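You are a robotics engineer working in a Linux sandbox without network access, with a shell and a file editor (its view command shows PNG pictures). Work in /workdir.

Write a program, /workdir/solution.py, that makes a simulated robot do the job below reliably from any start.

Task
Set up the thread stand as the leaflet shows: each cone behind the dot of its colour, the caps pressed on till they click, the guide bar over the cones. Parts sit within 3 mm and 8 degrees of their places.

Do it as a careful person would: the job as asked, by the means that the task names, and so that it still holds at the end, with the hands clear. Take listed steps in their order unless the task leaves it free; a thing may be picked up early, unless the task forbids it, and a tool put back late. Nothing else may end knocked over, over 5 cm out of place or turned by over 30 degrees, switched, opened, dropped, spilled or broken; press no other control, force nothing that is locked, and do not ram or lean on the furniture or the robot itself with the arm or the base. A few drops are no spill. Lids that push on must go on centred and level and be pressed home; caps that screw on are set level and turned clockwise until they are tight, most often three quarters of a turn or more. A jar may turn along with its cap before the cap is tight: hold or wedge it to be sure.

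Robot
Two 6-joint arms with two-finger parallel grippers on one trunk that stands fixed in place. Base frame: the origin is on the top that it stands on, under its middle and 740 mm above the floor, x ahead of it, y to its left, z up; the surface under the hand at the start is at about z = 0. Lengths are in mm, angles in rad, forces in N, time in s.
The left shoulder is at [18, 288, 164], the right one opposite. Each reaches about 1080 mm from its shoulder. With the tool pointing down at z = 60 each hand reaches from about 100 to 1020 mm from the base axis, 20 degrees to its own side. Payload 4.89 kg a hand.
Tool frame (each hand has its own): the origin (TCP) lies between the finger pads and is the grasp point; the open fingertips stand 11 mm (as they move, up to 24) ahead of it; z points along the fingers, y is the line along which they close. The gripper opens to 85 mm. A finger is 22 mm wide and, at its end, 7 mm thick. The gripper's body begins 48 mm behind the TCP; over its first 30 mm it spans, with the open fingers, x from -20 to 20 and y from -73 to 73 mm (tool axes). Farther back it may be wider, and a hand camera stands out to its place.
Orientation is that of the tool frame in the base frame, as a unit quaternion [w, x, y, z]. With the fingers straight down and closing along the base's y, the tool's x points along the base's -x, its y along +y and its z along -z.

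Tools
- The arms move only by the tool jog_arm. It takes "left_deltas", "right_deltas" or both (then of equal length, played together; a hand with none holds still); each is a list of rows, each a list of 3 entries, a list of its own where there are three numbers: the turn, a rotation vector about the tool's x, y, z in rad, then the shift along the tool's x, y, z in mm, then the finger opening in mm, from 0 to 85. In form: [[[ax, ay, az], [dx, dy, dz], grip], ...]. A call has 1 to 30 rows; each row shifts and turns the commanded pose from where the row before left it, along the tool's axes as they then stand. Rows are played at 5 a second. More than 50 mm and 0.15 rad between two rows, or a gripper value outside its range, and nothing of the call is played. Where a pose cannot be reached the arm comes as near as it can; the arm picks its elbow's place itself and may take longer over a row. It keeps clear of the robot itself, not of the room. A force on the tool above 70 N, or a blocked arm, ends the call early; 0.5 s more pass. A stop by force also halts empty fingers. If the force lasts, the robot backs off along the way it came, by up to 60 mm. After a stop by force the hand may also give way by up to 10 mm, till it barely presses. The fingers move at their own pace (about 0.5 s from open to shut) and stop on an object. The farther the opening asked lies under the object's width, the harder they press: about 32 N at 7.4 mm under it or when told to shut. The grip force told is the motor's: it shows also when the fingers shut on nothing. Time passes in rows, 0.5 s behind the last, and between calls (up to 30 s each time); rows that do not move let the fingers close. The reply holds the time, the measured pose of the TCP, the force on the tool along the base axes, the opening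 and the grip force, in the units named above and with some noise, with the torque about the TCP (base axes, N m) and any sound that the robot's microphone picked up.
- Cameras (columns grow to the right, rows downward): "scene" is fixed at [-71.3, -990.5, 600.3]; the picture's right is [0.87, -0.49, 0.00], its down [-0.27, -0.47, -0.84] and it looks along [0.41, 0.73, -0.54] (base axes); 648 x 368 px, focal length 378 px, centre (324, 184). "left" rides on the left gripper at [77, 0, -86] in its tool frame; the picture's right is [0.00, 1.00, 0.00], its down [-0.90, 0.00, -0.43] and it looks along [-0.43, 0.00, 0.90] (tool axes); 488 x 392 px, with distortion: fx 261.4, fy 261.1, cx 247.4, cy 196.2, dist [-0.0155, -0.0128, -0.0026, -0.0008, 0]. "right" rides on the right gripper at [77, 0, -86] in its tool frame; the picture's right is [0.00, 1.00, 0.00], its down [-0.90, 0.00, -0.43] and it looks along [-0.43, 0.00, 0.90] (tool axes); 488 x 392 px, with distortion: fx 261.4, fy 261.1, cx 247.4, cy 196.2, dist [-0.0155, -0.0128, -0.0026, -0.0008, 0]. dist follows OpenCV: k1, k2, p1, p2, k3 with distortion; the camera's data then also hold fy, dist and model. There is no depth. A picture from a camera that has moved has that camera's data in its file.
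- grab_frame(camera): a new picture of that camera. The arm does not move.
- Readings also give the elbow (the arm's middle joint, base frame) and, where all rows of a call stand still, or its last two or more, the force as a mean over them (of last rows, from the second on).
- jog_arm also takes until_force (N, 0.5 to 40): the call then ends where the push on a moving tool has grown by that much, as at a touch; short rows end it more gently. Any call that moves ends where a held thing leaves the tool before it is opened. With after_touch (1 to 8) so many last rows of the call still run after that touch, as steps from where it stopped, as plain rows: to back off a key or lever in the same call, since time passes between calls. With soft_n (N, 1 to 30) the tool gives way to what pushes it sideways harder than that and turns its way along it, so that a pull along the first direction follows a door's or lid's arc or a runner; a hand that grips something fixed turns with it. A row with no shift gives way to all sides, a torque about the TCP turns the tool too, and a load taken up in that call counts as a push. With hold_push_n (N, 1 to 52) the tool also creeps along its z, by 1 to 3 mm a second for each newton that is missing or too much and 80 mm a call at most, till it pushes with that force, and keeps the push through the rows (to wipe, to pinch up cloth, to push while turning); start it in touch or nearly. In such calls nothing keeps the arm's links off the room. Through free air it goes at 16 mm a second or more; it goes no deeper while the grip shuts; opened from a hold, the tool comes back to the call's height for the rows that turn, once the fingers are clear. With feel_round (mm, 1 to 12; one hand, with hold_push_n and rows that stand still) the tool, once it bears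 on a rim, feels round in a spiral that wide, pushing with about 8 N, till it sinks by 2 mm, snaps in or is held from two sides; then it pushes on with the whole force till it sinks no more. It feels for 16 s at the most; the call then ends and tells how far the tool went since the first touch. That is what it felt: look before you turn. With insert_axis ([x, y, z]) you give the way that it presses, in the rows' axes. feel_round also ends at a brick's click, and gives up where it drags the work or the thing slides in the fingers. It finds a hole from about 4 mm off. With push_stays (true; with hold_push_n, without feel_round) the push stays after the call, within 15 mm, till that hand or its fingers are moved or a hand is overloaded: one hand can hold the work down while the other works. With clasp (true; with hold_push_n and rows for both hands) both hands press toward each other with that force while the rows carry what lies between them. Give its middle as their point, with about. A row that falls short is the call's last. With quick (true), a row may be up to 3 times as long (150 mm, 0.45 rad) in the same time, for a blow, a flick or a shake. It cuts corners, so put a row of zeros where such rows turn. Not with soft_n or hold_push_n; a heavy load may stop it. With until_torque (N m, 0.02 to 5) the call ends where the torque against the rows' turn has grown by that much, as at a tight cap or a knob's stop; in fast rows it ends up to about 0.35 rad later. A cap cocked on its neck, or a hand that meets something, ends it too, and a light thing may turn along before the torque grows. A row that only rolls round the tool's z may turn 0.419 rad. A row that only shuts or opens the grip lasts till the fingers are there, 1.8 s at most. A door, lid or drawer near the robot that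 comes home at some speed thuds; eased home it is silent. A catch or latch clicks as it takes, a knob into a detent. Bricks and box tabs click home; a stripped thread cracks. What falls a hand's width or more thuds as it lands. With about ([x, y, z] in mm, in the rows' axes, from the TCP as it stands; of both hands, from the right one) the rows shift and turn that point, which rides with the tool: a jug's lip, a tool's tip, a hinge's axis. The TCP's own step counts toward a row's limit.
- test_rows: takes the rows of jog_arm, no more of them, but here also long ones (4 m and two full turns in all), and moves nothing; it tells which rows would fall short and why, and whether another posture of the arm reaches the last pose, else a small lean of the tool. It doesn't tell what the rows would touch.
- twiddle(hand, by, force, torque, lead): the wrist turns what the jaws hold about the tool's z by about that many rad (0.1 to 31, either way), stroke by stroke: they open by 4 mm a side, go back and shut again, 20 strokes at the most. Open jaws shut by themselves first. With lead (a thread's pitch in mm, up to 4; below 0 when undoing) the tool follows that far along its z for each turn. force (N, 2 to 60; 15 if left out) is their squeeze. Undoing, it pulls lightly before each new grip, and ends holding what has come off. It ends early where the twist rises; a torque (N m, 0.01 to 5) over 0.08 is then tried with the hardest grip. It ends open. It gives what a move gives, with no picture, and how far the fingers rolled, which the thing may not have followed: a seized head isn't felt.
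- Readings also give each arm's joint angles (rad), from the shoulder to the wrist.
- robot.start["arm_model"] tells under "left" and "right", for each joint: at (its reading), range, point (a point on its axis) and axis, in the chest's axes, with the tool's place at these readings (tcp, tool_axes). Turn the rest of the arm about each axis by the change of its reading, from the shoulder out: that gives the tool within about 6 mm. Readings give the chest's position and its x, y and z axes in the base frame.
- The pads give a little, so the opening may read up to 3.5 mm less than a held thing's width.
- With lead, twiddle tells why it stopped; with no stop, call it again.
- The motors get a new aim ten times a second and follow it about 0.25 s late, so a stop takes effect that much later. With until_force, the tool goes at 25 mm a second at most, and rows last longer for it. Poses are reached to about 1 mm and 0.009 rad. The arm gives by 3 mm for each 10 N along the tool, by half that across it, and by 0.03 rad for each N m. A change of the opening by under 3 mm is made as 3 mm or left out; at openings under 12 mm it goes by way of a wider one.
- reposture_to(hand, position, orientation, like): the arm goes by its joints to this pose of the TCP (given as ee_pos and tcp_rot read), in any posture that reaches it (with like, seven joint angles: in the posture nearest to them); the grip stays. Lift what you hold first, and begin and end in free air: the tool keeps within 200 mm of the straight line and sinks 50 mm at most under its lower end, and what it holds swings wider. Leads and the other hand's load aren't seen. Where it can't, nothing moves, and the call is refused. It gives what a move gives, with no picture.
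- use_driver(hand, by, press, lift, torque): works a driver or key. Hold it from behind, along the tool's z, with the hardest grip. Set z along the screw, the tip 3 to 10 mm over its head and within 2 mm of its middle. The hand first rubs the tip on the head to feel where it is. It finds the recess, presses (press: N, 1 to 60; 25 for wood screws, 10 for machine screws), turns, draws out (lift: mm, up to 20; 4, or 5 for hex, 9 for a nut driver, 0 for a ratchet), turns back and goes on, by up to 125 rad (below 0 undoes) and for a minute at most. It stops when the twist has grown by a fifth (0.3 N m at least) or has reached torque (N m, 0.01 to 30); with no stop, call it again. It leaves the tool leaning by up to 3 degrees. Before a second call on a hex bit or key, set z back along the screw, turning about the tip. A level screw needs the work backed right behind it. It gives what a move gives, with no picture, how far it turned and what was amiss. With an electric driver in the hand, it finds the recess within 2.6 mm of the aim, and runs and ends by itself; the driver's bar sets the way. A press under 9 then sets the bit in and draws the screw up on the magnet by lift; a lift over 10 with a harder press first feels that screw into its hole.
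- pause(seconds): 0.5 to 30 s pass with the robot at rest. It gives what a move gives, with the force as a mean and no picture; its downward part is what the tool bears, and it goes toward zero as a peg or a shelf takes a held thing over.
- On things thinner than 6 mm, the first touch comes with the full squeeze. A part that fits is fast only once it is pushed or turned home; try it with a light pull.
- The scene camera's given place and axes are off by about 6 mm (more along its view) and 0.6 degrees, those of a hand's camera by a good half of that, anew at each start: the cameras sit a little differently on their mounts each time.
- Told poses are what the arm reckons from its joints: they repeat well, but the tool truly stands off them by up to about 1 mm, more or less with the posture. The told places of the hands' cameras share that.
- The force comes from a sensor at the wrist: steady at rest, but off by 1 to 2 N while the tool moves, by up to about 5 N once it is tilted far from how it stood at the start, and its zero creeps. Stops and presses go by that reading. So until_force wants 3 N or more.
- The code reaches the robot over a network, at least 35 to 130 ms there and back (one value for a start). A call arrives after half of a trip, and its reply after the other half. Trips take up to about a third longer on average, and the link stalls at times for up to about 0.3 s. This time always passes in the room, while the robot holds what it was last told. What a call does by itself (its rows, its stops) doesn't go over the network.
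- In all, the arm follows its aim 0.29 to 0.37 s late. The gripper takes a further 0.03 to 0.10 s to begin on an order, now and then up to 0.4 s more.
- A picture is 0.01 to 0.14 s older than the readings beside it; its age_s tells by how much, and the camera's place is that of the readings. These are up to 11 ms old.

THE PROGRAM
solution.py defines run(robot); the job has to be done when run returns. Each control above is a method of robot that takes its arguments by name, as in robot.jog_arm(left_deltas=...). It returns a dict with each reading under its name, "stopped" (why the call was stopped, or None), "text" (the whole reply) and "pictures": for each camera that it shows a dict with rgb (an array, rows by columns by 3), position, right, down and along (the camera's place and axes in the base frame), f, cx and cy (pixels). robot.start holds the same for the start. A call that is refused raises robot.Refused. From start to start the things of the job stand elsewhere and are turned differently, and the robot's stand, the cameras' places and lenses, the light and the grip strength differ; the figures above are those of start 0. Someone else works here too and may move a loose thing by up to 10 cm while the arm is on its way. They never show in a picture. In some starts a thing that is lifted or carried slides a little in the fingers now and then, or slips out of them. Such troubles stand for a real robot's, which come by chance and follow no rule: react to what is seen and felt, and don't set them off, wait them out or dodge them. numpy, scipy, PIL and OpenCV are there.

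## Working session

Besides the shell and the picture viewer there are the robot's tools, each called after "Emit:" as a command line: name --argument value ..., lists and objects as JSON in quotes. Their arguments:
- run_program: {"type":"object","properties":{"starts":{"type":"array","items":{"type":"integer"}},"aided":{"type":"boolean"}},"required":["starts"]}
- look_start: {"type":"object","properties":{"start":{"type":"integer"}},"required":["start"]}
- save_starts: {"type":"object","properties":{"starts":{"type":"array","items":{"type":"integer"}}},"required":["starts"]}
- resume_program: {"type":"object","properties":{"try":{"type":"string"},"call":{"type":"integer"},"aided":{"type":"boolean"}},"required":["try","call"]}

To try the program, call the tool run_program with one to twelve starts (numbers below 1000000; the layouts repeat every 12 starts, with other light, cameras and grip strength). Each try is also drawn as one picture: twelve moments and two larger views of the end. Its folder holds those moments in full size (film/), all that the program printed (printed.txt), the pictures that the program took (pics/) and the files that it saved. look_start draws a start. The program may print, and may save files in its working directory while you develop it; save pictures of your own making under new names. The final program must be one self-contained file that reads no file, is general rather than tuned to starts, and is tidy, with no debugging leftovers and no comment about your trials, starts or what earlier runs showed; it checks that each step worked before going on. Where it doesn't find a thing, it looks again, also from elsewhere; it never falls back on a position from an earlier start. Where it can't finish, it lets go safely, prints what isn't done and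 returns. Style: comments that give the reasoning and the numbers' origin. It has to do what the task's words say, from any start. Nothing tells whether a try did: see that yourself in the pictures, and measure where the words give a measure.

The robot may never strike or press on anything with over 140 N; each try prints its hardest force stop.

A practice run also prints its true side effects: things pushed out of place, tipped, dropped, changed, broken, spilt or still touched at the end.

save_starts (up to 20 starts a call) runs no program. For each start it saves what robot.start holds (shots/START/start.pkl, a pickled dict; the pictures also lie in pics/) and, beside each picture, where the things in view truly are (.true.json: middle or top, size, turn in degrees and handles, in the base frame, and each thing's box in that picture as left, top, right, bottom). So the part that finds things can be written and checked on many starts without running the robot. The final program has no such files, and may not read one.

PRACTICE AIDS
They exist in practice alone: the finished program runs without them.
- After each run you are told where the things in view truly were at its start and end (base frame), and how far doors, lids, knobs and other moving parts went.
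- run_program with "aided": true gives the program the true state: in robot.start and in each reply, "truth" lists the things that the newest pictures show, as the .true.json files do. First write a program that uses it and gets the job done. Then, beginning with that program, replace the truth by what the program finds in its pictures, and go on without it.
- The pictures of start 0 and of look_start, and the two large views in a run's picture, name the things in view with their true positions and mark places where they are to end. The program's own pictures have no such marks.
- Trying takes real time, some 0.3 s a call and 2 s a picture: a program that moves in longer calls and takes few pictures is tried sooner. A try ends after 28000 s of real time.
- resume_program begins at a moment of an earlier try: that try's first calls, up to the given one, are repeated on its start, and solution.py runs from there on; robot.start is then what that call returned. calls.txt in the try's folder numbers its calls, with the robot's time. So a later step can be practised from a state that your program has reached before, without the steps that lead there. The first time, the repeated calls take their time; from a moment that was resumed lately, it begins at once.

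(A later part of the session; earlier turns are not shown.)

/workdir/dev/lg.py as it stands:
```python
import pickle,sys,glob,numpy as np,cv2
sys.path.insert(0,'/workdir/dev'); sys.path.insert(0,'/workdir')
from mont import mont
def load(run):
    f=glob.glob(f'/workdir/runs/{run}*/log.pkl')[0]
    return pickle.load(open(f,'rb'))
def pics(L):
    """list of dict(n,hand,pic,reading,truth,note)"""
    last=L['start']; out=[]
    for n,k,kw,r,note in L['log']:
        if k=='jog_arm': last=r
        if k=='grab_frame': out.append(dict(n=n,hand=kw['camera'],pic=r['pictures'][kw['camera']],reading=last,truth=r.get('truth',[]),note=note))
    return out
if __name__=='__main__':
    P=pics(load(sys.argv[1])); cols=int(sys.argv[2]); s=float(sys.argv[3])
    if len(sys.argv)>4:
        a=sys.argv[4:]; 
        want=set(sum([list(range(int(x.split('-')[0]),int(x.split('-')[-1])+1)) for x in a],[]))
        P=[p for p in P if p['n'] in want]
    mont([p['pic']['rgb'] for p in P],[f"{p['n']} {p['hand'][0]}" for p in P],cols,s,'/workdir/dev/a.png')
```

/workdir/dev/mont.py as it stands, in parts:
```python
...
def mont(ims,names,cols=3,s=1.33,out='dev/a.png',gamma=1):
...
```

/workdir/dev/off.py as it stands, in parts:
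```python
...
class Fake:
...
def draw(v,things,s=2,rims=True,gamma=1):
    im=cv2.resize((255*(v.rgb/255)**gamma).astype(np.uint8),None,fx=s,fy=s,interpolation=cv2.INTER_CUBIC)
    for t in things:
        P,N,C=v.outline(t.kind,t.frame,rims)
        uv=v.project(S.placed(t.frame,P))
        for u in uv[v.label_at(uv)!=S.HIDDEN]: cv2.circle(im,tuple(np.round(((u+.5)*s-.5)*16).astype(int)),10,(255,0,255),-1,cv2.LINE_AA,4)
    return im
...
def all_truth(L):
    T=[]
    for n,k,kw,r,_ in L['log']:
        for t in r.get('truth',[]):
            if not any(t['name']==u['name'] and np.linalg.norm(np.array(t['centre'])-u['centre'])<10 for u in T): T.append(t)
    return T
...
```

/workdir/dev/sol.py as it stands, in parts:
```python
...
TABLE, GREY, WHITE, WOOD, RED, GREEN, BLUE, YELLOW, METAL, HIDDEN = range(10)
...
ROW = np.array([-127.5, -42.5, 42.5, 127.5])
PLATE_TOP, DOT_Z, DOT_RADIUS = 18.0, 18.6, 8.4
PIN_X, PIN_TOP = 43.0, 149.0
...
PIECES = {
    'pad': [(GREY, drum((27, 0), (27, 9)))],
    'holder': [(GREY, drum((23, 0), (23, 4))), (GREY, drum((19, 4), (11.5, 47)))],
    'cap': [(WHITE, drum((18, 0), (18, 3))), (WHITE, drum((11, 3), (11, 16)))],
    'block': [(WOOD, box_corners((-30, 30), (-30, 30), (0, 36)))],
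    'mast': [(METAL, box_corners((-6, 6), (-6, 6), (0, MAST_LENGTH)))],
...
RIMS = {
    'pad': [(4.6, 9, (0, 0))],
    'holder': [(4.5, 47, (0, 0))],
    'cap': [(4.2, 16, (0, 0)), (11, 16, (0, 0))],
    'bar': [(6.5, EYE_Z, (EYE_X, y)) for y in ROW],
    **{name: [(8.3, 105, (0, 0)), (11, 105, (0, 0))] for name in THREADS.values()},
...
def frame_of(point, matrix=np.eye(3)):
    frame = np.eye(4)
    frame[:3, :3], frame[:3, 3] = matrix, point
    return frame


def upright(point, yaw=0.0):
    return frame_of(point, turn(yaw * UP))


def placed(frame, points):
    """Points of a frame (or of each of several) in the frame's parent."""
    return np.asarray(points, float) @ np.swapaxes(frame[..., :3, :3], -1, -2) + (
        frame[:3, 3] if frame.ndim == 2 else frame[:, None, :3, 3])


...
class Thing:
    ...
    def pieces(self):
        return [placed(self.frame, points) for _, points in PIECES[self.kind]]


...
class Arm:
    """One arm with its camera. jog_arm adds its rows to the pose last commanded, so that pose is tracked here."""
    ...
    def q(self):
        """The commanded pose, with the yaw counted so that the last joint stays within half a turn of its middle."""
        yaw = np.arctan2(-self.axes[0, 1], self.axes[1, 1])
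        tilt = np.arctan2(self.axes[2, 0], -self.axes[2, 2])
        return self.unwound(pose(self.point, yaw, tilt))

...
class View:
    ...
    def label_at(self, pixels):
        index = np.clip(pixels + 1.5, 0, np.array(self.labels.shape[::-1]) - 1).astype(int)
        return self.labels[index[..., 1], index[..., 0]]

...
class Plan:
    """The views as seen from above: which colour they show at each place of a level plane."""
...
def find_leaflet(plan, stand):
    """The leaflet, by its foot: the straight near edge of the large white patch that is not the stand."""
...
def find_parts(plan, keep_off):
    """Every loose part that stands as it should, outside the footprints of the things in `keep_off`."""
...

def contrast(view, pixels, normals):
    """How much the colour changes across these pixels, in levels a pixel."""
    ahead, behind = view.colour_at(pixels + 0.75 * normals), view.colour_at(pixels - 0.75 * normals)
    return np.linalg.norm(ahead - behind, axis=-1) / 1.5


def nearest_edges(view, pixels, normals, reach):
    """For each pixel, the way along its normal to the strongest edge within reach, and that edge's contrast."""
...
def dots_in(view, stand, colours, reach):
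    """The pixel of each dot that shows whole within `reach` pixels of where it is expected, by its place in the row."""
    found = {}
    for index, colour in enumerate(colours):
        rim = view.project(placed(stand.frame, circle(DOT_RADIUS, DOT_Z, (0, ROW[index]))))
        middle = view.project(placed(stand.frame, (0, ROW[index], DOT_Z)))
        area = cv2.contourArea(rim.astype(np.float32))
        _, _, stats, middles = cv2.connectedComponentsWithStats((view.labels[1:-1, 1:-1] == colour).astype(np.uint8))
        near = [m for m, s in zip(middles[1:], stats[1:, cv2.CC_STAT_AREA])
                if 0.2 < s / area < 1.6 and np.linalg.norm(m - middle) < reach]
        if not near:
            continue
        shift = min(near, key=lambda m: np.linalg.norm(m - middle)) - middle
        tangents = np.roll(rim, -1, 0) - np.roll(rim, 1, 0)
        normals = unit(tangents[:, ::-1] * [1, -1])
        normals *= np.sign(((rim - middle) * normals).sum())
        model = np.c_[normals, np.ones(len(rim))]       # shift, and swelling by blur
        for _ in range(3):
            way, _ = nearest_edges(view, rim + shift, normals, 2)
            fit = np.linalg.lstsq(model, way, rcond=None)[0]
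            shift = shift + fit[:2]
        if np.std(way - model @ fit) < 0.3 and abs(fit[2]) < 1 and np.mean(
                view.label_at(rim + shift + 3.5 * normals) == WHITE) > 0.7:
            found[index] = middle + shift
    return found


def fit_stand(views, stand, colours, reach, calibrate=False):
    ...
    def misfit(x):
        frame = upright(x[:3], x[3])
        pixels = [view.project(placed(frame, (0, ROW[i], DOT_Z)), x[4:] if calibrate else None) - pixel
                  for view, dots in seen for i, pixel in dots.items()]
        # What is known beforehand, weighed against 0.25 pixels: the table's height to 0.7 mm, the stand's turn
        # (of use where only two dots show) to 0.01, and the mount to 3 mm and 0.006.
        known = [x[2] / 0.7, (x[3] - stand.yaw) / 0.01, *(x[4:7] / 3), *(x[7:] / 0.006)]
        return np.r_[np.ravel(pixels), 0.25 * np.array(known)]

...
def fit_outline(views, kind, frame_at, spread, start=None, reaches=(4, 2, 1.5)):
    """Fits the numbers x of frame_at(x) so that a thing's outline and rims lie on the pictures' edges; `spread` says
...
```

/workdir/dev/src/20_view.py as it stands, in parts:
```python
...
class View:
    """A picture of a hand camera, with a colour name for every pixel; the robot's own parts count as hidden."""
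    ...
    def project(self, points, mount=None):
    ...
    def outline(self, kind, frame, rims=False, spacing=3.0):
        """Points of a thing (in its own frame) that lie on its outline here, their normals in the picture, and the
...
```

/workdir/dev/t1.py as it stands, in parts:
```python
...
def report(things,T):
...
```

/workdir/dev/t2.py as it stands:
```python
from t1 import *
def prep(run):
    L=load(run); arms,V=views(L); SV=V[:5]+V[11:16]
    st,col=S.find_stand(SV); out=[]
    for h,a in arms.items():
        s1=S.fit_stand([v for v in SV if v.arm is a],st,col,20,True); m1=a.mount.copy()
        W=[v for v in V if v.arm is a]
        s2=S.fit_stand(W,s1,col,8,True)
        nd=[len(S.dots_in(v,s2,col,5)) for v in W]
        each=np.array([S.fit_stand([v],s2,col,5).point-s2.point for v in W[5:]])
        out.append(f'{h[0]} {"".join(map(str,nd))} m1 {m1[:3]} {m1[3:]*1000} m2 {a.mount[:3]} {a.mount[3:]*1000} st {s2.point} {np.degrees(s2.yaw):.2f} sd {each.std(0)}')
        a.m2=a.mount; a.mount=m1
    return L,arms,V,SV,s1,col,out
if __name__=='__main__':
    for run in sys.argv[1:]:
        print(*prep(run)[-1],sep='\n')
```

View /workdir/dev/a.png

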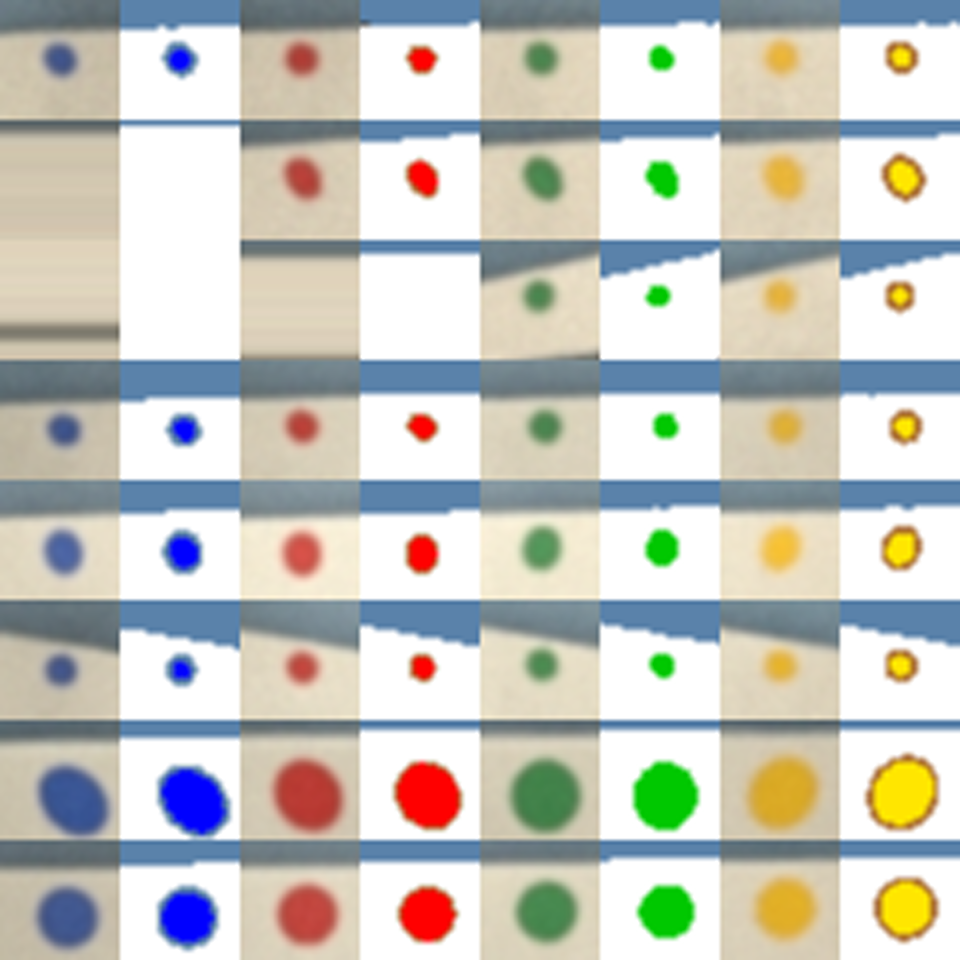

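```bash
cd /workdir; python3 - <<'E'
p='dev/src/40_measure.py'; s=open(p).read()
a=s.index("        model = np.c_[normals, np.ones(len(rim))]"); b=s.index("    return found")
s=s[:a]+'''        # Only where white plate lies round the dot: the plate's edge is near, and a pin or a cone may cross it.
        free = view.label_at(rim + shift + 3 * normals) == WHITE
        if free.mean() < 0.6:
            continue
        rim, normals = rim[free], normals[free]
        model = np.c_[normals, np.ones(len(rim))]       # shift, and swelling by blur
        for _ in range(3):
            way, _ = nearest_edges(view, rim + shift, normals, 1)
            fit = np.linalg.lstsq(model, way, rcond=None)[0]
            shift = shift + fit[:2]
        if np.std(way - model @ fit) < 0.3 and abs(fit[2]) < 0.8:
            found[index] = middle + shift
'''+s[b:]
open(p,'w').write(s)
E
sed -i 's/PLATE_TOP, DOT_Z, DOT_RADIUS = 18.0, 18.6, 8.4/PLATE_TOP, DOT_Z, DOT_RADIUS = 18.0, 18.6, 8.0/' dev/src/05_things.py; cat dev/src/*.py > dev/sol.py; python3 dev/t2.py 012_start{24..35}
```

```text
l 43200444444 m1 [-0.09  1.59  1.04] [-2.2   0.17 -5.04] m2 [0.82 1.07 0.79] [-2.14  0.69 -4.13] st [ 315.21 -153.3     0.48] 1.33 sd [0.19 0.17 0.19]
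r 44433444444 m1 [ 1.44 -2.07 -1.57] [-0.65 -1.23  1.1 ] m2 [ 0.65 -0.88 -0.91] [0.79 0.67 1.5 ] st [ 314.62 -153.04   -0.08] 1.31 sd [0.08 0.07 0.16]
l 44423444444 m1 [ 1.49  1.59 -1.25] [ 0.89 -3.49  6.33] m2 [ 0.88  0.97 -1.22] [-0.02 -3.46  6.19] st [305.24 102.1    0.01] -1.36 sd [0.13 0.17 0.1 ]
r 43200444444 m1 [ 1.72  2.2  11.63] [ 0.76 -2.53  4.05] m2 [ 3.96  4.38 13.16] [ 1.82 -0.44  4.09] st [305.02 101.71   0.11] -1.38 sd [0.09 0.12 0.19]
l 44300444444 m1 [ 2.98 -0.95  2.41] [-9.79 -0.56 -0.16] m2 [1.1  1.66 4.73] [-10.54  -2.43  -0.49] st [333.6  -94.64   0.79] -6.49 sd [0.13 0.2  0.17]
r 44422444444 m1 [-2.06  0.39  1.39] [-3.35 -0.82  2.76] m2 [-2.89 -2.14  1.66] [-9.61  2.74  4.36] st [334.06 -94.67   0.03] -6.50 sd [0.16 0.16 0.13]
l 44412444444 m1 [-0.06  1.22 -1.13] [ 2.78  3.91 -0.52] m2 [-0.76  1.15 -0.49] [ 3.12  4.03 -0.19] st [338.37  19.4   -0.07] 1.55 sd [0.09 0.13 0.08]
r 44311444444 m1 [-1.84 -0.83  1.67] [ 2.1  -3.16 -0.32] m2 [-3.38 -0.79  2.31] [ 0.82 -1.67  0.05] st [338.25  19.95   0.35] 1.60 sd [0.07 0.08 0.15]
l 44200444444 m1 [ 0.88 -1.37  2.43] [-15.99  -1.76  -1.82] m2 [ 2.33 -0.12  3.56] [-9.27 -2.91  0.18] st [328.76 -88.5    0.36] 4.53 sd [0.09 0.19 0.11]
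r 44422444444 m1 [1.86 1.91 2.16] [-5.22 -2.78 -1.69] m2 [0.93 3.21 2.53] [-4.88 -1.34 -1.51] st [328.72 -88.67   0.71] 4.44 sd [0.07 0.11 0.17]
l 44312444444 m1 [0.51 3.3  2.63] [ 7.74 -1.39  0.06] m2 [0.41 3.61 3.29] [ 7.23 -1.47  0.13] st [368.66  -0.25   0.02] 7.04 sd [0.09 0.09 0.11]
r 44212444444 m1 [ 1.14 -3.46  1.6 ] [ 5.4   3.11 -4.51] m2 [-0.36 -1.84  2.97] [ 6.4   5.83 -4.63] st [368.92  -0.44  -0.25] 6.97 sd [0.05 0.1  0.19]
l 44311444444 m1 [-2.1   0.68  3.25] [ 2.61 -1.83 -1.79] m2 [-0.82 -1.9   3.83] [-0.16 -4.49 -2.26] st [278.55 -49.88  -0.28] 0.04 sd [0.2  0.21 0.15]
r 44422444444 m1 [ 3.56 -5.75 -1.6 ] [ -3.66 -10.39   5.02] m2 [ 1.73 -4.37 -0.1 ] [-2.55 -7.28  5.58] st [278.85 -49.5    0.26] -0.02 sd [0.05 0.14 0.12]
l 44300444444 m1 [ 0.4  -0.18 -3.38] [ 1.07 -3.08  0.65] m2 [ 0.25 -0.24 -3.7 ] [-0.75 -1.24  1.4 ] st [334.87 -92.18  -0.54] -3.15 sd [0.14 0.1  0.09]
r 44422444444 m1 [ 0.27 -1.98 -1.26] [-10.32  -5.29   0.28] m2 [-0.32 -2.05 -1.4 ] [-9.23 -6.17  0.11] st [335.12 -93.08  -0.02] -3.26 sd [0.1  0.07 0.07]
l 44300444444 m1 [-2.32  3.3   0.71] [-6.18  1.01 -5.95] m2 [-1.31  2.01  0.26] [-1.97  2.61 -4.74] st [ 330.08 -100.48   -0.54] 0.00 sd [0.1  0.18 0.1 ]
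r 44422444444 m1 [-0.85  3.18  1.15] [-5.71 -7.57  6.45] m2 [-0.72  2.07  1.14] [-6.2  -6.52  7.26] st [328.37 -99.76   0.24] 0.03 sd [0.12 0.09 0.12]
l 44311444444 m1 [ 1.17  0.52 -0.43] [ 1.52 -0.53  1.61] m2 [3.78 1.16 3.23] [-0.25 -5.8  -0.3 ] st [319.98  -2.54   0.06] -0.10 sd [0.21 0.29 0.21]
r 44311444444 m1 [ 1.82  2.16 -1.67] [-0.66 -4.81 -4.47] m2 [2.96 3.85 0.31] [ 1.51 -1.56 -3.7 ] st [319.19  -2.43   0.71] -0.10 sd [0.1  0.16 0.23]
l 44311444444 m1 [-1.44  6.12  0.33] [-1.97 -1.48  5.35] m2 [-3.42  3.41  0.31] [-5.37 -0.44  5.4 ] st [287.61 -29.73   0.18] -7.84 sd [0.12 0.19 0.15]
r 44322444444 m1 [ 4.31  2.15 -8.07] [-3.33 -2.87  1.33] m2 [ 0.54  3.5  -5.79] [-2.92  2.15  2.62] st [287.96 -30.24   0.61] -7.85 sd [0.06 0.13 0.12]
l 44301444444 m1 [ 0.55  1.99 -2.21] [-5.24  1.01  1.47] m2 [ 0.93  2.76 -1.68] [-6.23  1.64  2.15] st [354.92 -87.36   0.23] 0.14 sd [0.07 0.14 0.17]
r 44322444444 m1 [ 3.03  1.2  -4.61] [ 3.9  -4.89 -4.72] m2 [ 1.06  2.64 -3.32] [ 5.55 -0.51 -4.15] st [355.82 -86.31  -0.02] 0.20 sd [0.09 0.09 0.19]
```

```bash
cd /workdir; sed -i 's|\*(x\[4:7\] / 3), \*(x\[7:\] / 0.006)\]|*(x[4:] / MOUNT_SPREAD[:len(x) - 4])]|; s|to 0.01, and the mount to 3 mm and 0.006.|to 0.01, and the mount as well as it is told.|' dev/src/40_measure.py
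python3 - <<'E'
p='/workdir/dev/src/40_measure.py'; s=open(p).read()
s=s.replace("def contrast(","MOUNT_SPREAD = np.array([3, 3, 6, 0.006, 0.006, 0.006])       # a hand camera's told place is about this far off\n\n\ndef contrast(",1)
open(p,'w').write(s)
E
cat dev/src/*.py > dev/sol.py
cat > dev/t4.py <<'E'
from t2 import *
for run in sys.argv[1:]:
    L,arms,V,SV,st,col,_=prep(run)
    t=time.time(); plan=S.Plan(SV); lf=S.find_leaflet(plan,st); parts=S.find_parts(plan,[st,lf]); print(run,round(time.time()-t,1),len(parts))
    report([lf]+sorted(parts,key=lambda t:t.kind),all_truth(L))
mont([draw(v,[st,lf]+parts,1.3,False) for v in SV[:3]+SV[5:8]],['']*6,3,1,'/workdir/dev/a.png')
E
python3 dev/t4.py 012_start{24..35}
```

```text
012_start24 1.0 17
   ?leaflet[ 599. -170.] y5 m0.89 | bar 2/0d 0.89 | blo 2/4d 0.86 | blu 2 0.78 | ?cap[ 339. -487.] y0 m0.96 | cap 1 0.96 | ?cap[355.  69.] y0 m0.95 | ?cap[ 250. -358.] y0 m0.95 | gre 1 0.68 | hol 2 0.91 | hol 3 0.90 | hol 2 0.87 | hol 1 0.86 | pad 1 0.93 | pad 2 0.91 | pad 2 0.88 | pad 2 0.87 | red 1 0.65
   MISSED [('stand', array([ 316.01, -152.89])), ('yellow', array([ 427., -454.]))]
012_start25 1.3 16
   ?leaflet[599. 144.] y-0 m0.88 | bar 0/-0d 0.92 | blo 3/1d 0.79 | blu 3 0.78 | ?cap[376. 347.] y0 m0.96 | ?cap[210. -76.] y0 m0.96 | cap 1 0.90 | cap 1 0.86 | gre 1 0.84 | hol 2 0.90 | hol 3 0.89 | hol 2 0.86 | hol 2 0.80 | pad 3 0.96 | pad 2 0.94 | pad 1 0.89 | pad 1 0.88
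   MISSED [('stand', array([305.01, 100.89])), ('yellow', array([ 418., -219.])), ('red', array([487., -25.]))]
012_start26 1.5 18
   ?leaflet[580.  49.] y-8 m0.86 | bar 4/-1d 0.88 | blo 2/2d 0.82 | blu 2 0.80 | ?cap[ 281. -336.] y0 m0.97 | ?cap[359. 192.] y0 m0.95 | cap 4 0.94 | ?cap[ 207. -392.] y0 m0.90 | gre 2 0.71 | hol 1 0.84 | hol 2 0.83 | hol 2 0.78 | hol 2 0.76 | pad 3 0.96 | pad 4 0.94 | pad 6 0.86 | pad 5 0.86 | red 3 0.72 | yel 3 0.64
   MISSED [('stand', array([334.38, -94.78]))]
012_start27 1.7 17
   ?leaflet[596. -13.] y9 m0.89 | bar 2/-0d 0.84 | blo 0/3d 0.89 | blu 1 0.86 | cap 2 0.97 | ?cap[ 320. -272.] y0 m0.97 | ?cap[323. 265.] y0 m0.96 | ?cap[ 411. -267.] y0 m0.94 | gre 2 0.77 | hol 2 0.97 | hol 1 0.95 | hol 0 0.93 | hol 2 0.86 | pad 2 0.94 | pad 4 0.93 | pad 3 0.93 | pad 1 0.92 | red 2 0.76
   MISSED [('stand', array([339.03,  19.22])), ('yellow', array([ 413., -355.]))]
012_start28 1.4 18
   ?leaflet[ 560. -146.] y19 m0.85 | bar 1/0d 0.81 | blo 2/1d 0.78 | blu 4 0.74 | cap 1 0.97 | cap 1 0.94 | ?cap[ 329. -317.] y0 m0.93 | cap 2 0.85 | gre 3 0.69 | hol 2 0.97 | hol 2 0.92 | hol 2 0.89 | hol 3 0.89 | pad 1 0.94 | pad 2 0.93 | pad 3 0.92 | pad 1 0.84 | red 2 0.67 | yel 5 0.63
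   MISSED [('stand', array([328.19, -88.44]))]
012_start29 1.5 17
   ?leaflet[597. -29.] y-6 m0.94 | bar 3/0d 0.87 | blo 2/-1d 0.78 | blu 2 0.85 | ?cap[301. 247.] y0 m0.97 | cap 2 0.97 | cap 2 0.96 | ?cap[ 218. -173.] y0 m0.95 | gre 1 0.88 | hol 3 0.96 | hol 2 0.95 | hol 3 0.93 | hol 2 0.81 | pad 2 0.95 | pad 3 0.94 | pad 2 0.94 | pad 2 0.92 | red 1 0.68
   MISSED [('stand', array([369.38,  -0.22])), ('yellow', array([ 414., -315.]))]
012_start30 1.3 17
   ?leaflet[554. -24.] y1 m0.85 | bar 2/0d 0.91 | blo 0/4d 0.77 | blu 0 0.80 | cap 1 0.96 | ?cap[294. 175.] y0 m0.96 | cap 2 0.95 | ?cap[ 212. -249.] y0 m0.94 | gre 2 0.78 | hol 2 0.92 | hol 2 0.92 | hol 1 0.90 | hol 1 0.90 | pad 1 0.94 | pad 2 0.93 | pad 2 0.89 | pad 2 0.82 | red 1 0.63
   MISSED [('stand', array([279., -50.])), ('yellow', array([ 493., -356.]))]
012_start31 1.2 18
   ?leaflet[ 548. -150.] y12 m0.81 | bar 2/0d 0.86 | blo 1/-2d 0.88 | blu 3 0.85 | cap 0 0.97 | ?cap[ 368. -361.] y0 m0.97 | cap 1 0.94 | cap 2 0.93 | gre 1 0.78 | hol 1 0.97 | hol 2 0.96 | hol 0 0.95 | hol 1 0.93 | pad 2 0.95 | pad 2 0.93 | pad 2 0.91 | pad 1 0.83 | red 1 0.75 | yel 2 0.60
   MISSED [('stand', array([335.07, -93.33]))]
012_start32 1.4 17
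   ?leaflet[588. -20.] y9 m0.90 | bar 3/-0d 0.82 | blo 0/0d 0.71 | blu 6 0.79 | cap 3 0.95 | ?cap[345. 138.] y0 m0.93 | ?cap[ 317. -318.] y0 m0.93 | ?cap[ 260. -300.] y0 m0.91 | gre 6 0.67 | hol 2 0.94 | hol 2 0.89 | hol 2 0.87 | hol 3 0.83 | pad 3 0.86 | pad 3 0.83 | pad 2 0.80 | pad 5 0.75 | red 1 0.66
   MISSED [('stand', array([ 329., -100.])), ('yellow', array([ 462., -423.]))]
012_start33 1.6 17
   ?leaflet[545. 116.] y-5 m0.89 | bar 4/-1d 0.86 | blo 4/0d 0.78 | blu 1 0.78 | ?cap[ 266. -226.] y0 m0.96 | cap 4 0.96 | cap 2 0.96 | ?cap[364. 223.] y0 m0.95 | gre 1 0.83 | hol 5 0.96 | hol 4 0.94 | hol 3 0.94 | hol 5 0.93 | pad 4 0.96 | pad 3 0.95 | pad 4 0.95 | pad 4 0.92 | red 3 0.71
   MISSED [('stand', array([320.,  -3.])), ('yellow', array([ 529., -285.]))]
012_start34 1.4 17
   ?leaflet[ 510. -123.] y-12 m0.85 | bar 4/0d 0.90 | blo 0/5d 0.71 | blu 2 0.82 | cap 3 0.97 | ?cap[313. 190.] y0 m0.97 | ?cap[ 254. -328.] y0 m0.95 | cap 3 0.94 | gre 2 0.80 | hol 2 0.91 | hol 3 0.90 | hol 3 0.85 | hol 1 0.82 | pad 2 0.96 | pad 3 0.93 | pad 3 0.93 | pad 2 0.88 | red 3 0.64
   MISSED [('stand', array([287.5, -29.9])), ('yellow', array([ 393., -386.]))]
012_start35 1.4 17
   ?leaflet[588.  -6.] y1 m0.93 | bar 2/-1d 0.90 | blo 0/-1d 0.80 | blu 3 0.74 | cap 2 0.95 | cap 1 0.95 | ?cap[321. 184.] y0 m0.95 | ?cap[ 244. -316.] y0 m0.89 | gre 2 0.69 | hol 1 0.95 | hol 2 0.91 | hol 1 0.88 | hol 1 0.85 | pad 2 0.97 | pad 2 0.96 | pad 2 0.96 | pad 1 0.93 | red 1 0.68
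   MISSED [('stand', array([355., -87.])), ('yellow', array([ 460., -404.]))]
```

```bash
cd /workdir; cat > dev/old.py <<'E'
from off import *
D=np.array([0.029,0.15,-1.69,-.0028,-.0051,-.002])
def oldview(run,n,arm=[None]):
    r=pickle.load(open(f'/workdir/runs/{run}/{n}.pkl','rb')); h=list(r['pictures'])[0]
    rd=r['reading']
    a=S.Arm(Fake(rd),h); a.mount=D; a.table_tint=np.array([-.27,.14]) if arm[0] is None else arm[0]
    return S.View(a,r['pictures'][h],[])
def crop(v,things,half=70,s=3,gamma=.7,c=None):
    im=draw(v,things,s,True,gamma); u=v.project(things[0].pieces()[0].mean(0) if c is None else c)
    return cv2.getRectSubPix(im,(2*half*s,2*half*s),(float(u[0]*s),float(u[1]*s)))
def fitxy(V,t,yaw=False):
    F=lambda x:S.upright(t.point+[x[0],x[1],0],t.yaw+x[2])
    x,sh=S.fit_outline(V,t.kind,F,[3,3,.1 if yaw else 1e-4]); print(t.kind,F(x)[:3,3],np.degrees(t.yaw+x[2]).round(1),round(sh,2)); return S.Thing(t.kind,F(x))
if __name__=='__main__':
    R='004_start0'; ims=[]
    for k,p,y,names in [('yellow',(428,-453.7),0,'cone0 cone1 cone2 cone3'),('holder',(234.8,-660.9),0,'hold0 hold1 hold2 hold3'),('cap',(341.7,-485.3),0,'cap0 cap1'),('block',(557.5,-550),-.54,'mast0 mast1')]:
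        V=[oldview(R,n) for n in names.split()]; t=fitxy(V,S.Thing(k,S.upright([*p,0],y)),k=='block')
        T=[t]+([S.Thing('mast',t.frame@S.frame_of((0,0,6)))] if k=='block' else [])
        ims+=[crop(v,T,80 if k in('yellow','block') else 40,3 if k in('yellow','block') else 6) for v in V]
    mont(ims,['']*len(ims),4,1,'/workdir/dev/a.png')
E
python3 dev/old.py
```

```text
Traceback (most recent call last):
  File "/workdir/dev/old.py", line 17, in <module>
    V=[oldview(R,n) for n in names.split()]; t=fitxy(V,S.Thing(k,S.upright([*p,0],y)),k=='block')
       ~~~~~~~^^^^^
  File "/workdir/dev/old.py", line 5, in oldview
    rd=r['reading']
       ~^^^^^^^^^^^
KeyError: 'reading'
```

View /workdir/dev/a.png

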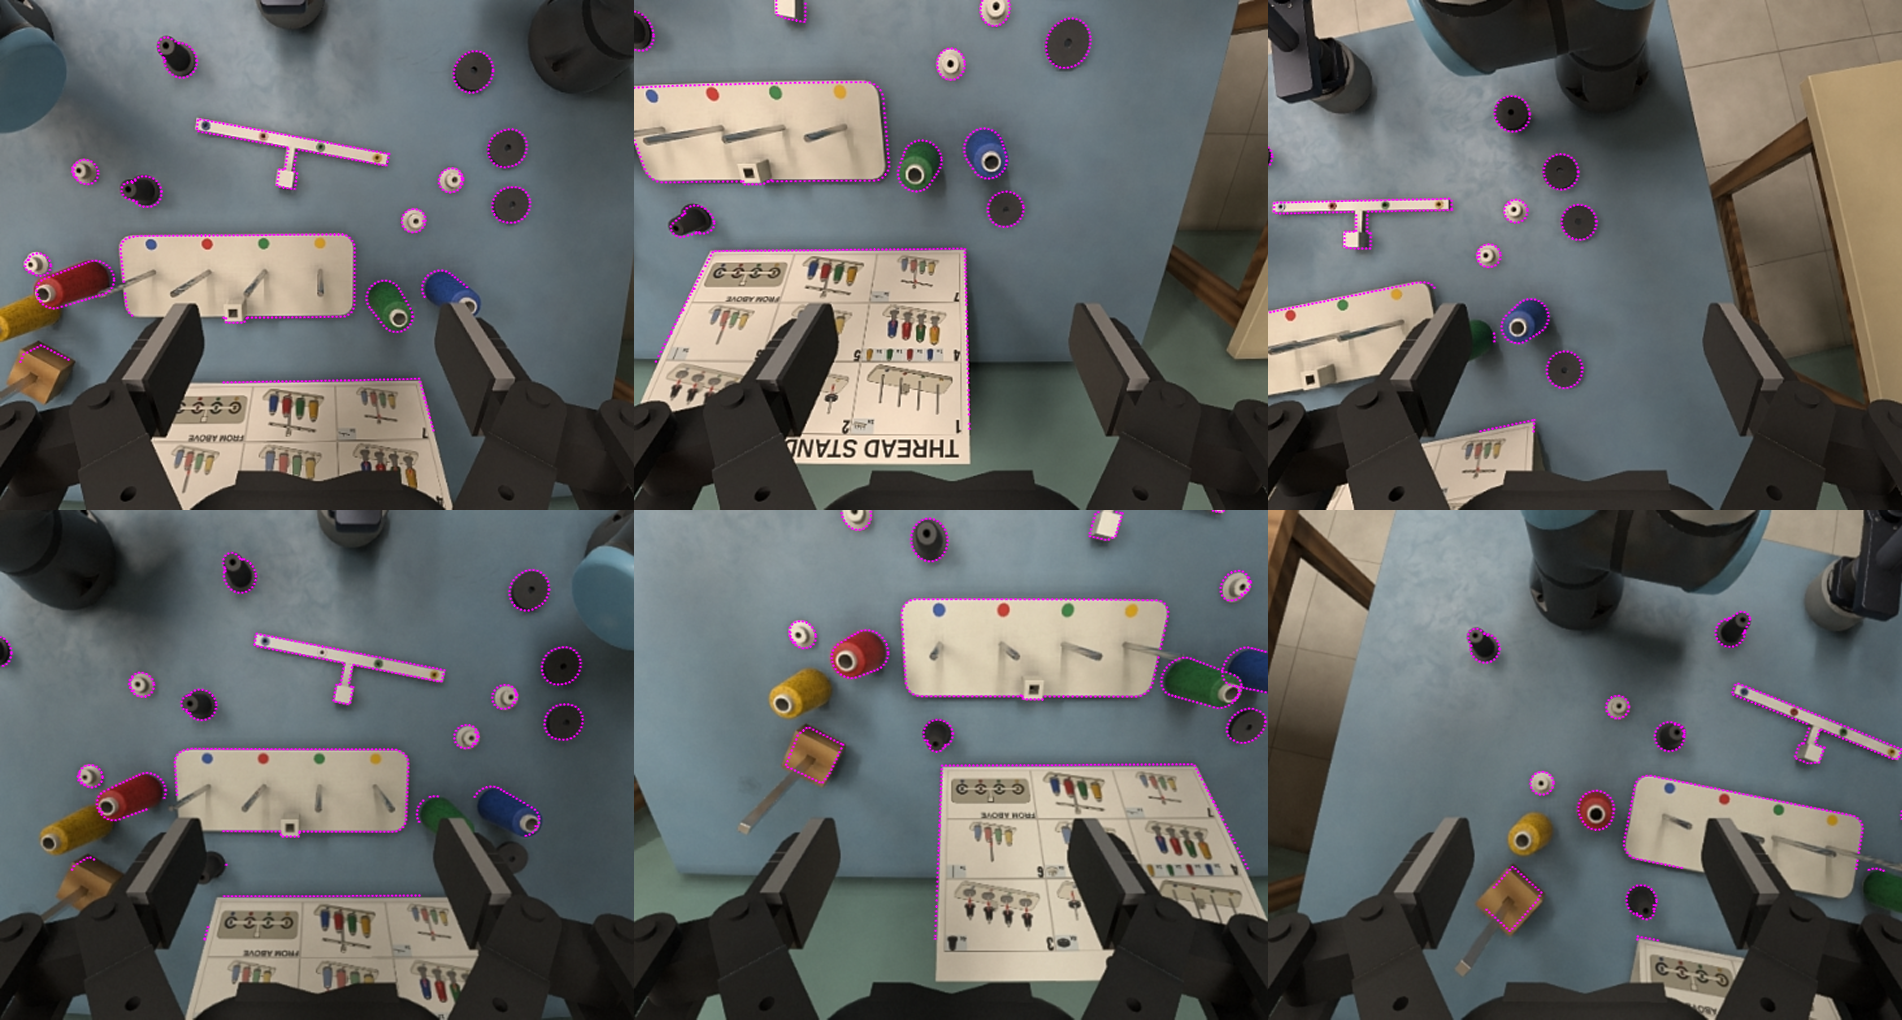

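```bash
cd /workdir; python3 - <<'E'
p='dev/old.py'; s=open(p).read()
s=s.replace("    rd=r['reading']\n","""    rd=r.get('reading')
    if rd is None:
        p=r['pictures'][h]; C=np.array([p['right'],p['down'],p['along']]).T; a=np.arcsin(.4319); M=np.array([[0,1,0],[-np.cos(a),0,-np.sin(a)],[-np.sin(a),0,np.cos(a)]]).T
        Rt=S.Rotation.from_matrix(C@M.T); q=Rt.as_quat()
        rd={h+'_ee_pos':np.array(p['position'])-Rt.apply([77,0,-86]),h+'_tcp_rot':[q[3],*q[:3]],h+'_width':85}
""")
s=s.replace("h=list(r['pictures'])[0]","r=r if 'pictures' in r else {'pictures':{'right':r}}; h=list(r['pictures'])[0]")
open(p,'w').write(s)
E
python3 dev/old.py
```

```text
yellow [ 428.06 -453.75    0.  ] 0.0 0.78
holder [ 234.78 -660.88    0.  ] -0.0 0.84
cap [ 342.03 -485.26    0.  ] -0.0 0.8
block [ 556.5 -544.2    0. ] -31.6 0.64
```

View /workdir/dev/a.png

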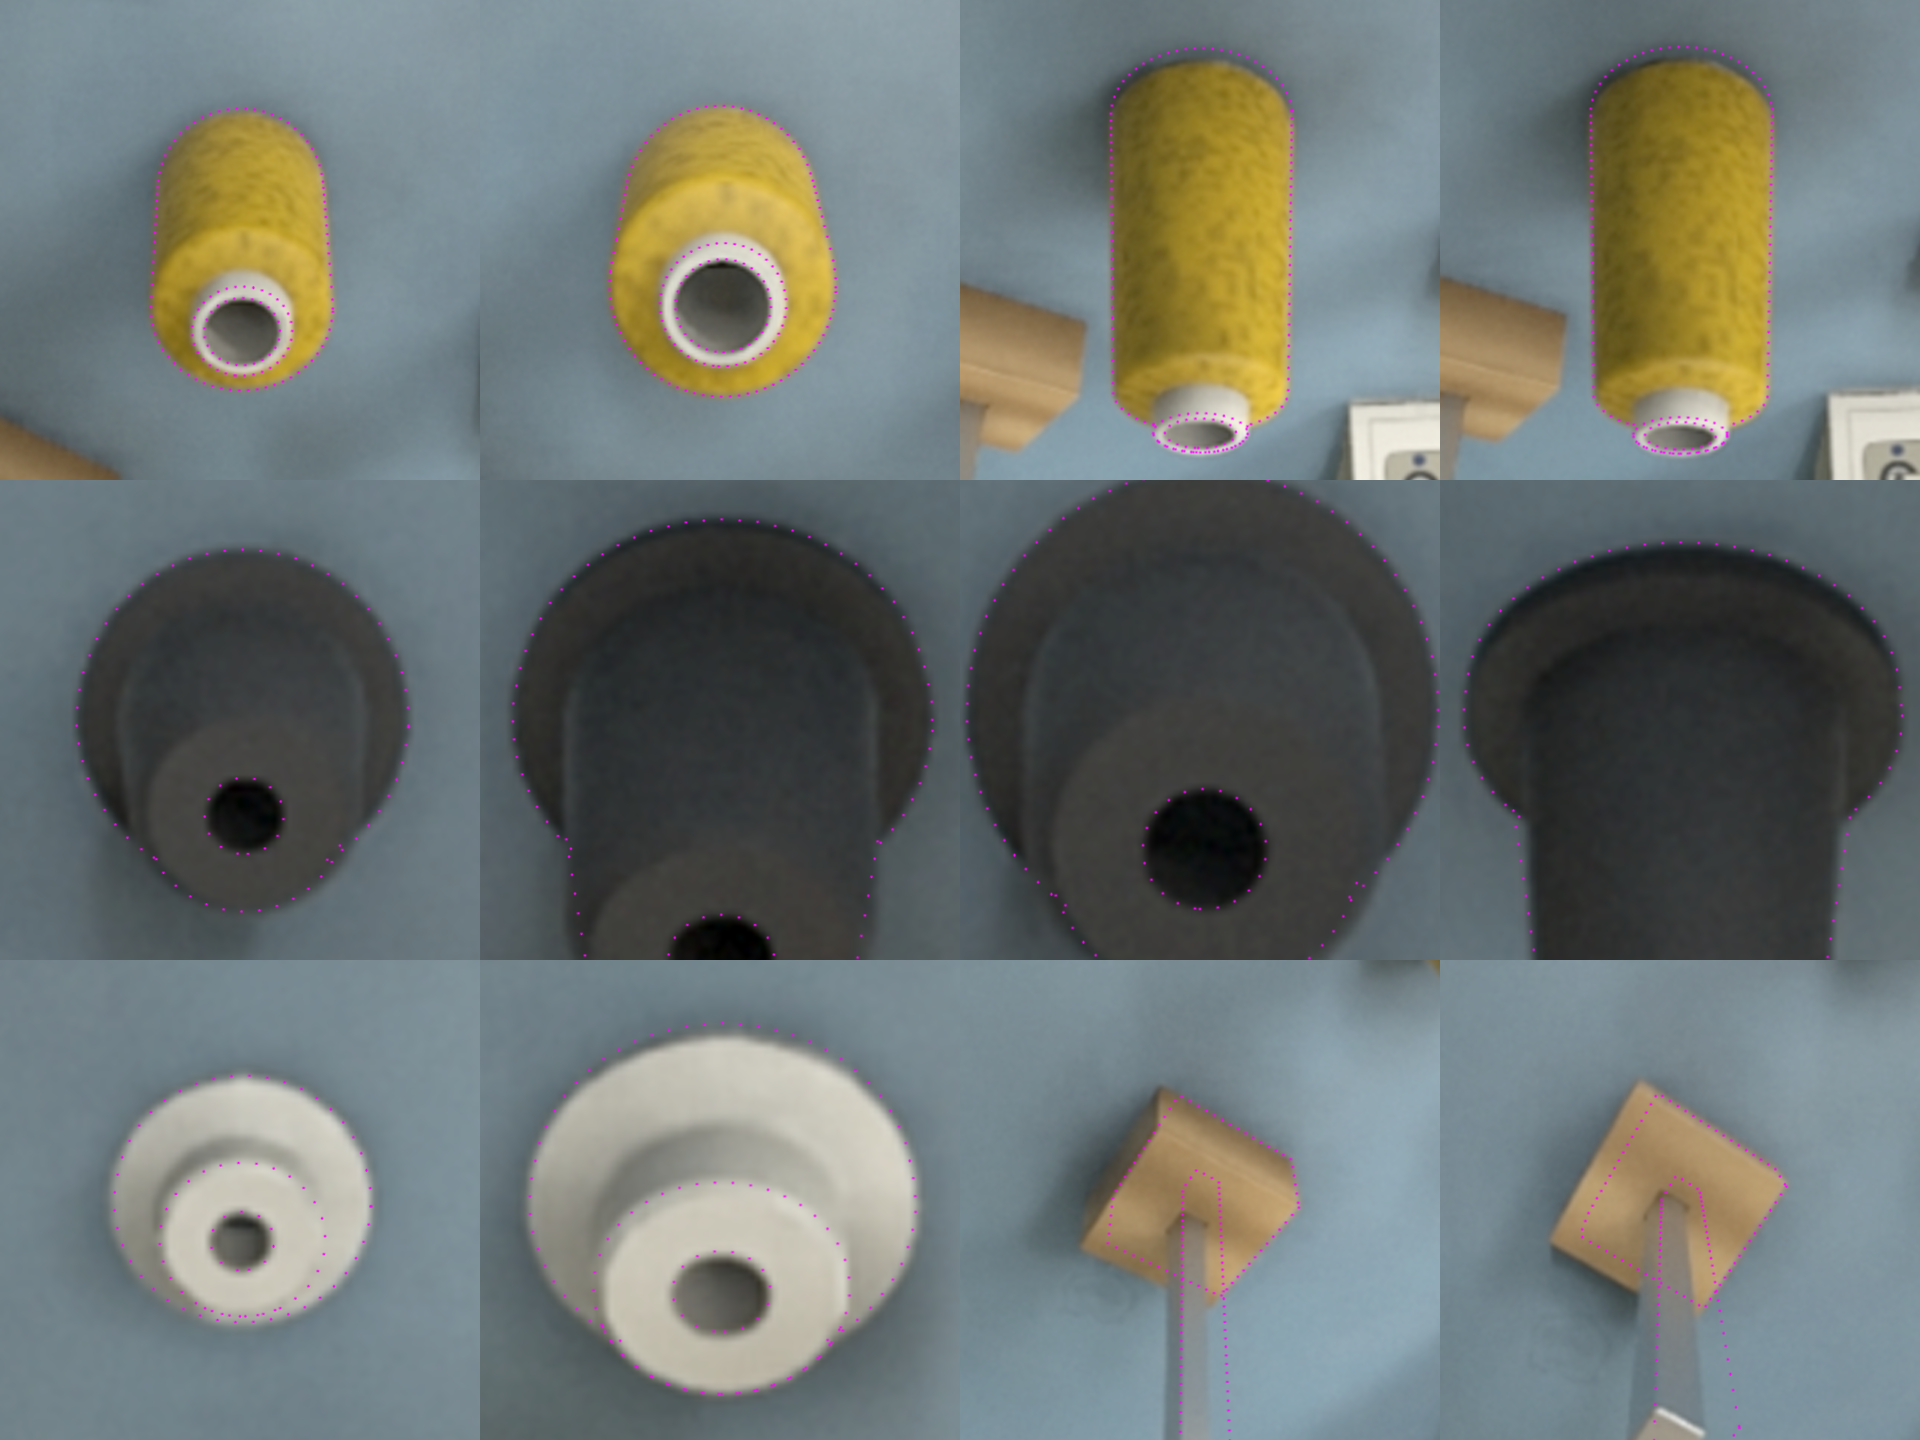

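```bash
cd /workdir; cat > dev/dims.py <<'E'
from old import *
from scipy.optimize import minimize
def fit(kind,mk,d0,p,names,R='004_start0',yaw=0,fity=False):
    V=[oldview(R,n) if ':' not in n else oldview(*n.split(':')) for n in names.split()]
    def f(x):
        pc,rm=mk(x[3:]); S.PIECES[kind]=pc; S.RIMS[kind]=rm; F=S.upright([p[0]+x[0],p[1]+x[1],0],yaw+x[2]*.02*fity); s=0
        for v in V:
            P,N,C=v.outline(kind,F,True,1.); uv=v.project(S.placed(F,P)); ok=v.label_at(uv)!=S.HIDDEN
            s+=np.sqrt(S.contrast(v,uv[ok][None],N[ok][None])).mean()
        return -s/len(V)+1e-3*((x[3:]-d0)**2).sum()
    x=np.r_[0,0,0,d0].astype(float)
    best=f(x)
    for st in (2,1,.5,.25,.1):
        for it in range(6):
            ch=0
            for i in range(len(x)):
                for s in (st,-st):
                    y=x.copy(); y[i]+=s; v=f(y)
                    if v<best: best,x,ch=v,y,1
            if not ch: break
    f(x); print(kind,np.array(p)+x[:2],np.degrees(yaw+x[2]*.02*fity).round(1),x[3:],round(best,2)); t=S.Thing(kind,S.upright([p[0]+x[0],p[1]+x[1],0],yaw+x[2]*.02*fity))
    return V,t
W,G=S.WHITE,S.GREY; dr=S.drum; bc=S.box_corners; O=(0,0); ims=[]
V,t=fit('yellow',lambda d:([(7,dr((d[0],d[1]),(d[2],d[3]),(d[4],d[5]))),(W,dr((d[6],95),(d[6],105)))],[(d[7],105,O),(d[6],105,O)]),np.array([28,7,21.5,92,19,96,11,8.3]),(428,-453.7),'cone0 cone1 cone2 cone3 cap0')
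ims+=[crop(v,[t],80,3) for v in V[2:4]]
V,t=fit('holder',lambda d:([(G,dr((d[0],0),(d[0],d[1]))),(G,dr((d[2],4),(d[3],d[4]),(d[5],47)))],[(d[6],47,O)]),np.array([23,4,17.5,13.5,42,11.5,4.5]),(234.8,-660.9),'hold0 hold1 hold2 hold3')
ims+=[crop(v,[t],60,4) for v in V[1::2]]
V,t=fit('cap',lambda d:([(W,dr((d[0],d[1]),(d[0],d[2]))),(W,dr((d[3],3),(d[3],d[5])))],[(d[4],d[5],O)]),np.array([18,1,3,11,4.2,16]),(341.7,-485.3),'cap0 cap1 cone0 cone1 cone2 007_start0:cap0')
ims+=[crop(v,[t],40,6) for v in V[1::4]]
V,t=fit('block',lambda d:([(3,bc((-d[0],d[0]),(-d[1],d[1]),(0,d[2])))],[]),np.array([34,34,36]),(557.5,-550),'mast0 mast1 cone0 cone3 cone1',yaw=-.54,fity=True)
ims+=[crop(v,[t,S.Thing('mast',t.frame@S.frame_of((0,0,6)))],120,2) for v in V[:2]]
V,t=fit('bar',lambda d:([(W,bc((-12,12),(-12,12),(0,d[0]))),(W,bc((-47,-12),(-d[1],d[1]),(0,d[2]))),(W,bc((-d[3]-d[4],-d[3]+d[4]),(-142,142),(0,d[5])))],[(d[6],d[7],(-d[3],y)) for y in S.ROW]),np.array([26,6,9,55,8,9,6.5,9.7]),(222,-141),'bar0 bar1 bar2 bar3 bar4 bar5',yaw=.21,fity=True)
ims+=[crop(v,[t],120,2) for v in V[2:5]]
V,t=fit('pad',lambda d:([(G,dr((d[0],0),(d[0],d[1])))],[(d[2],d[1],O)]),np.array([27,9,4.6]),(268.6,71.8),'bar0 base2 base0 bar3 007_start0:pad0')
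ims+=[crop(v,[t],60,4) for v in V[-1:]]
mont(ims,['']*len(ims),4,1,'/workdir/dev/a.png')
E
time python3 dev/dims.py
```

```text
yellow [ 428.4 -453.8] 0.0 [28.    7.1  21.   93.5  19.75 96.    8.25  8.3 ] -6.03
holder [ 234.8 -660.9] 0.0 [23.1   4.1  17.15 13.5  42.9  11.35  4.4 ] -4.35
cap [ 341.8 -485.3] 0.0 [18.1   3.75  3.8  10.25  4.2  17.  ] -6.59
block [ 557.5  -550.35] -31.5 [34.1  34.6  36.85] -3.91
bar [ 222.15 -141.  ] 12.0 [26.15  5.75  9.9  55.    8.   10.7   6.5   9.6 ] -7.51Traceback (most recent call last):
  File "/workdir/dev/dims.py", line 34, in <module>
    V,t=fit('pad',lambda d:([(G,dr((d[0],0),(d[0],d[1])))],[(d[2],d[1],O)]),np.array([27,9,4.6]),(268.6,71.8),'bar0 base2 base0 bar3 007_start0:pad0')
        ~~~^^^^^^^^^^^^^^^^^^^^^^^^^^^^^^^^^^^^^^^^^^^^^^^^^^^^^^^^^^^^^^^^^^^^^^^^^^^^^^^^^^^^^^^^^^^^^^^^^^^^^^^^^^^^^^^^^^^^^^^^^^^^^^^^^^^^^^^^^^^
  File "/workdir/dev/dims.py", line 18, in fit
    y=x.copy(); y[i]+=s; v=f(y)
                           ~^^^
  File "/workdir/dev/dims.py", line 9, in f
    s+=np.sqrt(S.contrast(v,uv[ok][None],N[ok][None])).mean()
               ~~~~~~~~~~^^^^^^^^^^^^^^^^^^^^^^^^^^^^
  File "/workdir/dev/sol.py", line 580, in contrast
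    ahead, behind = view.colour_at(pixels + 0.75 * normals), view.colour_at(pixels - 0.75 * normals)
                    ~~~~~~~~~~~~~~^^^^^^^^^^^^^^^^^^^^^^^^^
  File "/workdir/dev/sol.py", line 414, in colour_at
    return cv2.remap(self.smooth, grid[..., 0], grid[..., 1], cv2.INTER_LINEAR, borderMode=cv2.BORDER_REPLICATE)
           ~~~~~~~~~^^^^^^^^^^^^^^^^^^^^^^^^^^^^^^^^^^^^^^^^^^^^^^^^^^^^^^^^^^^^^^^^^^^^^^^^^^^^^^^^^^^^^^^^^^^^
cv2.error: OpenCV(4.12.0) /io/opencv/modules/imgproc/src/imgwarp.cpp:1703: error: (-215:Assertion failed) !_map1.empty() in function 'remap'


real	0m9.054s
user	0m8.713s
sys	0m0.377s
```

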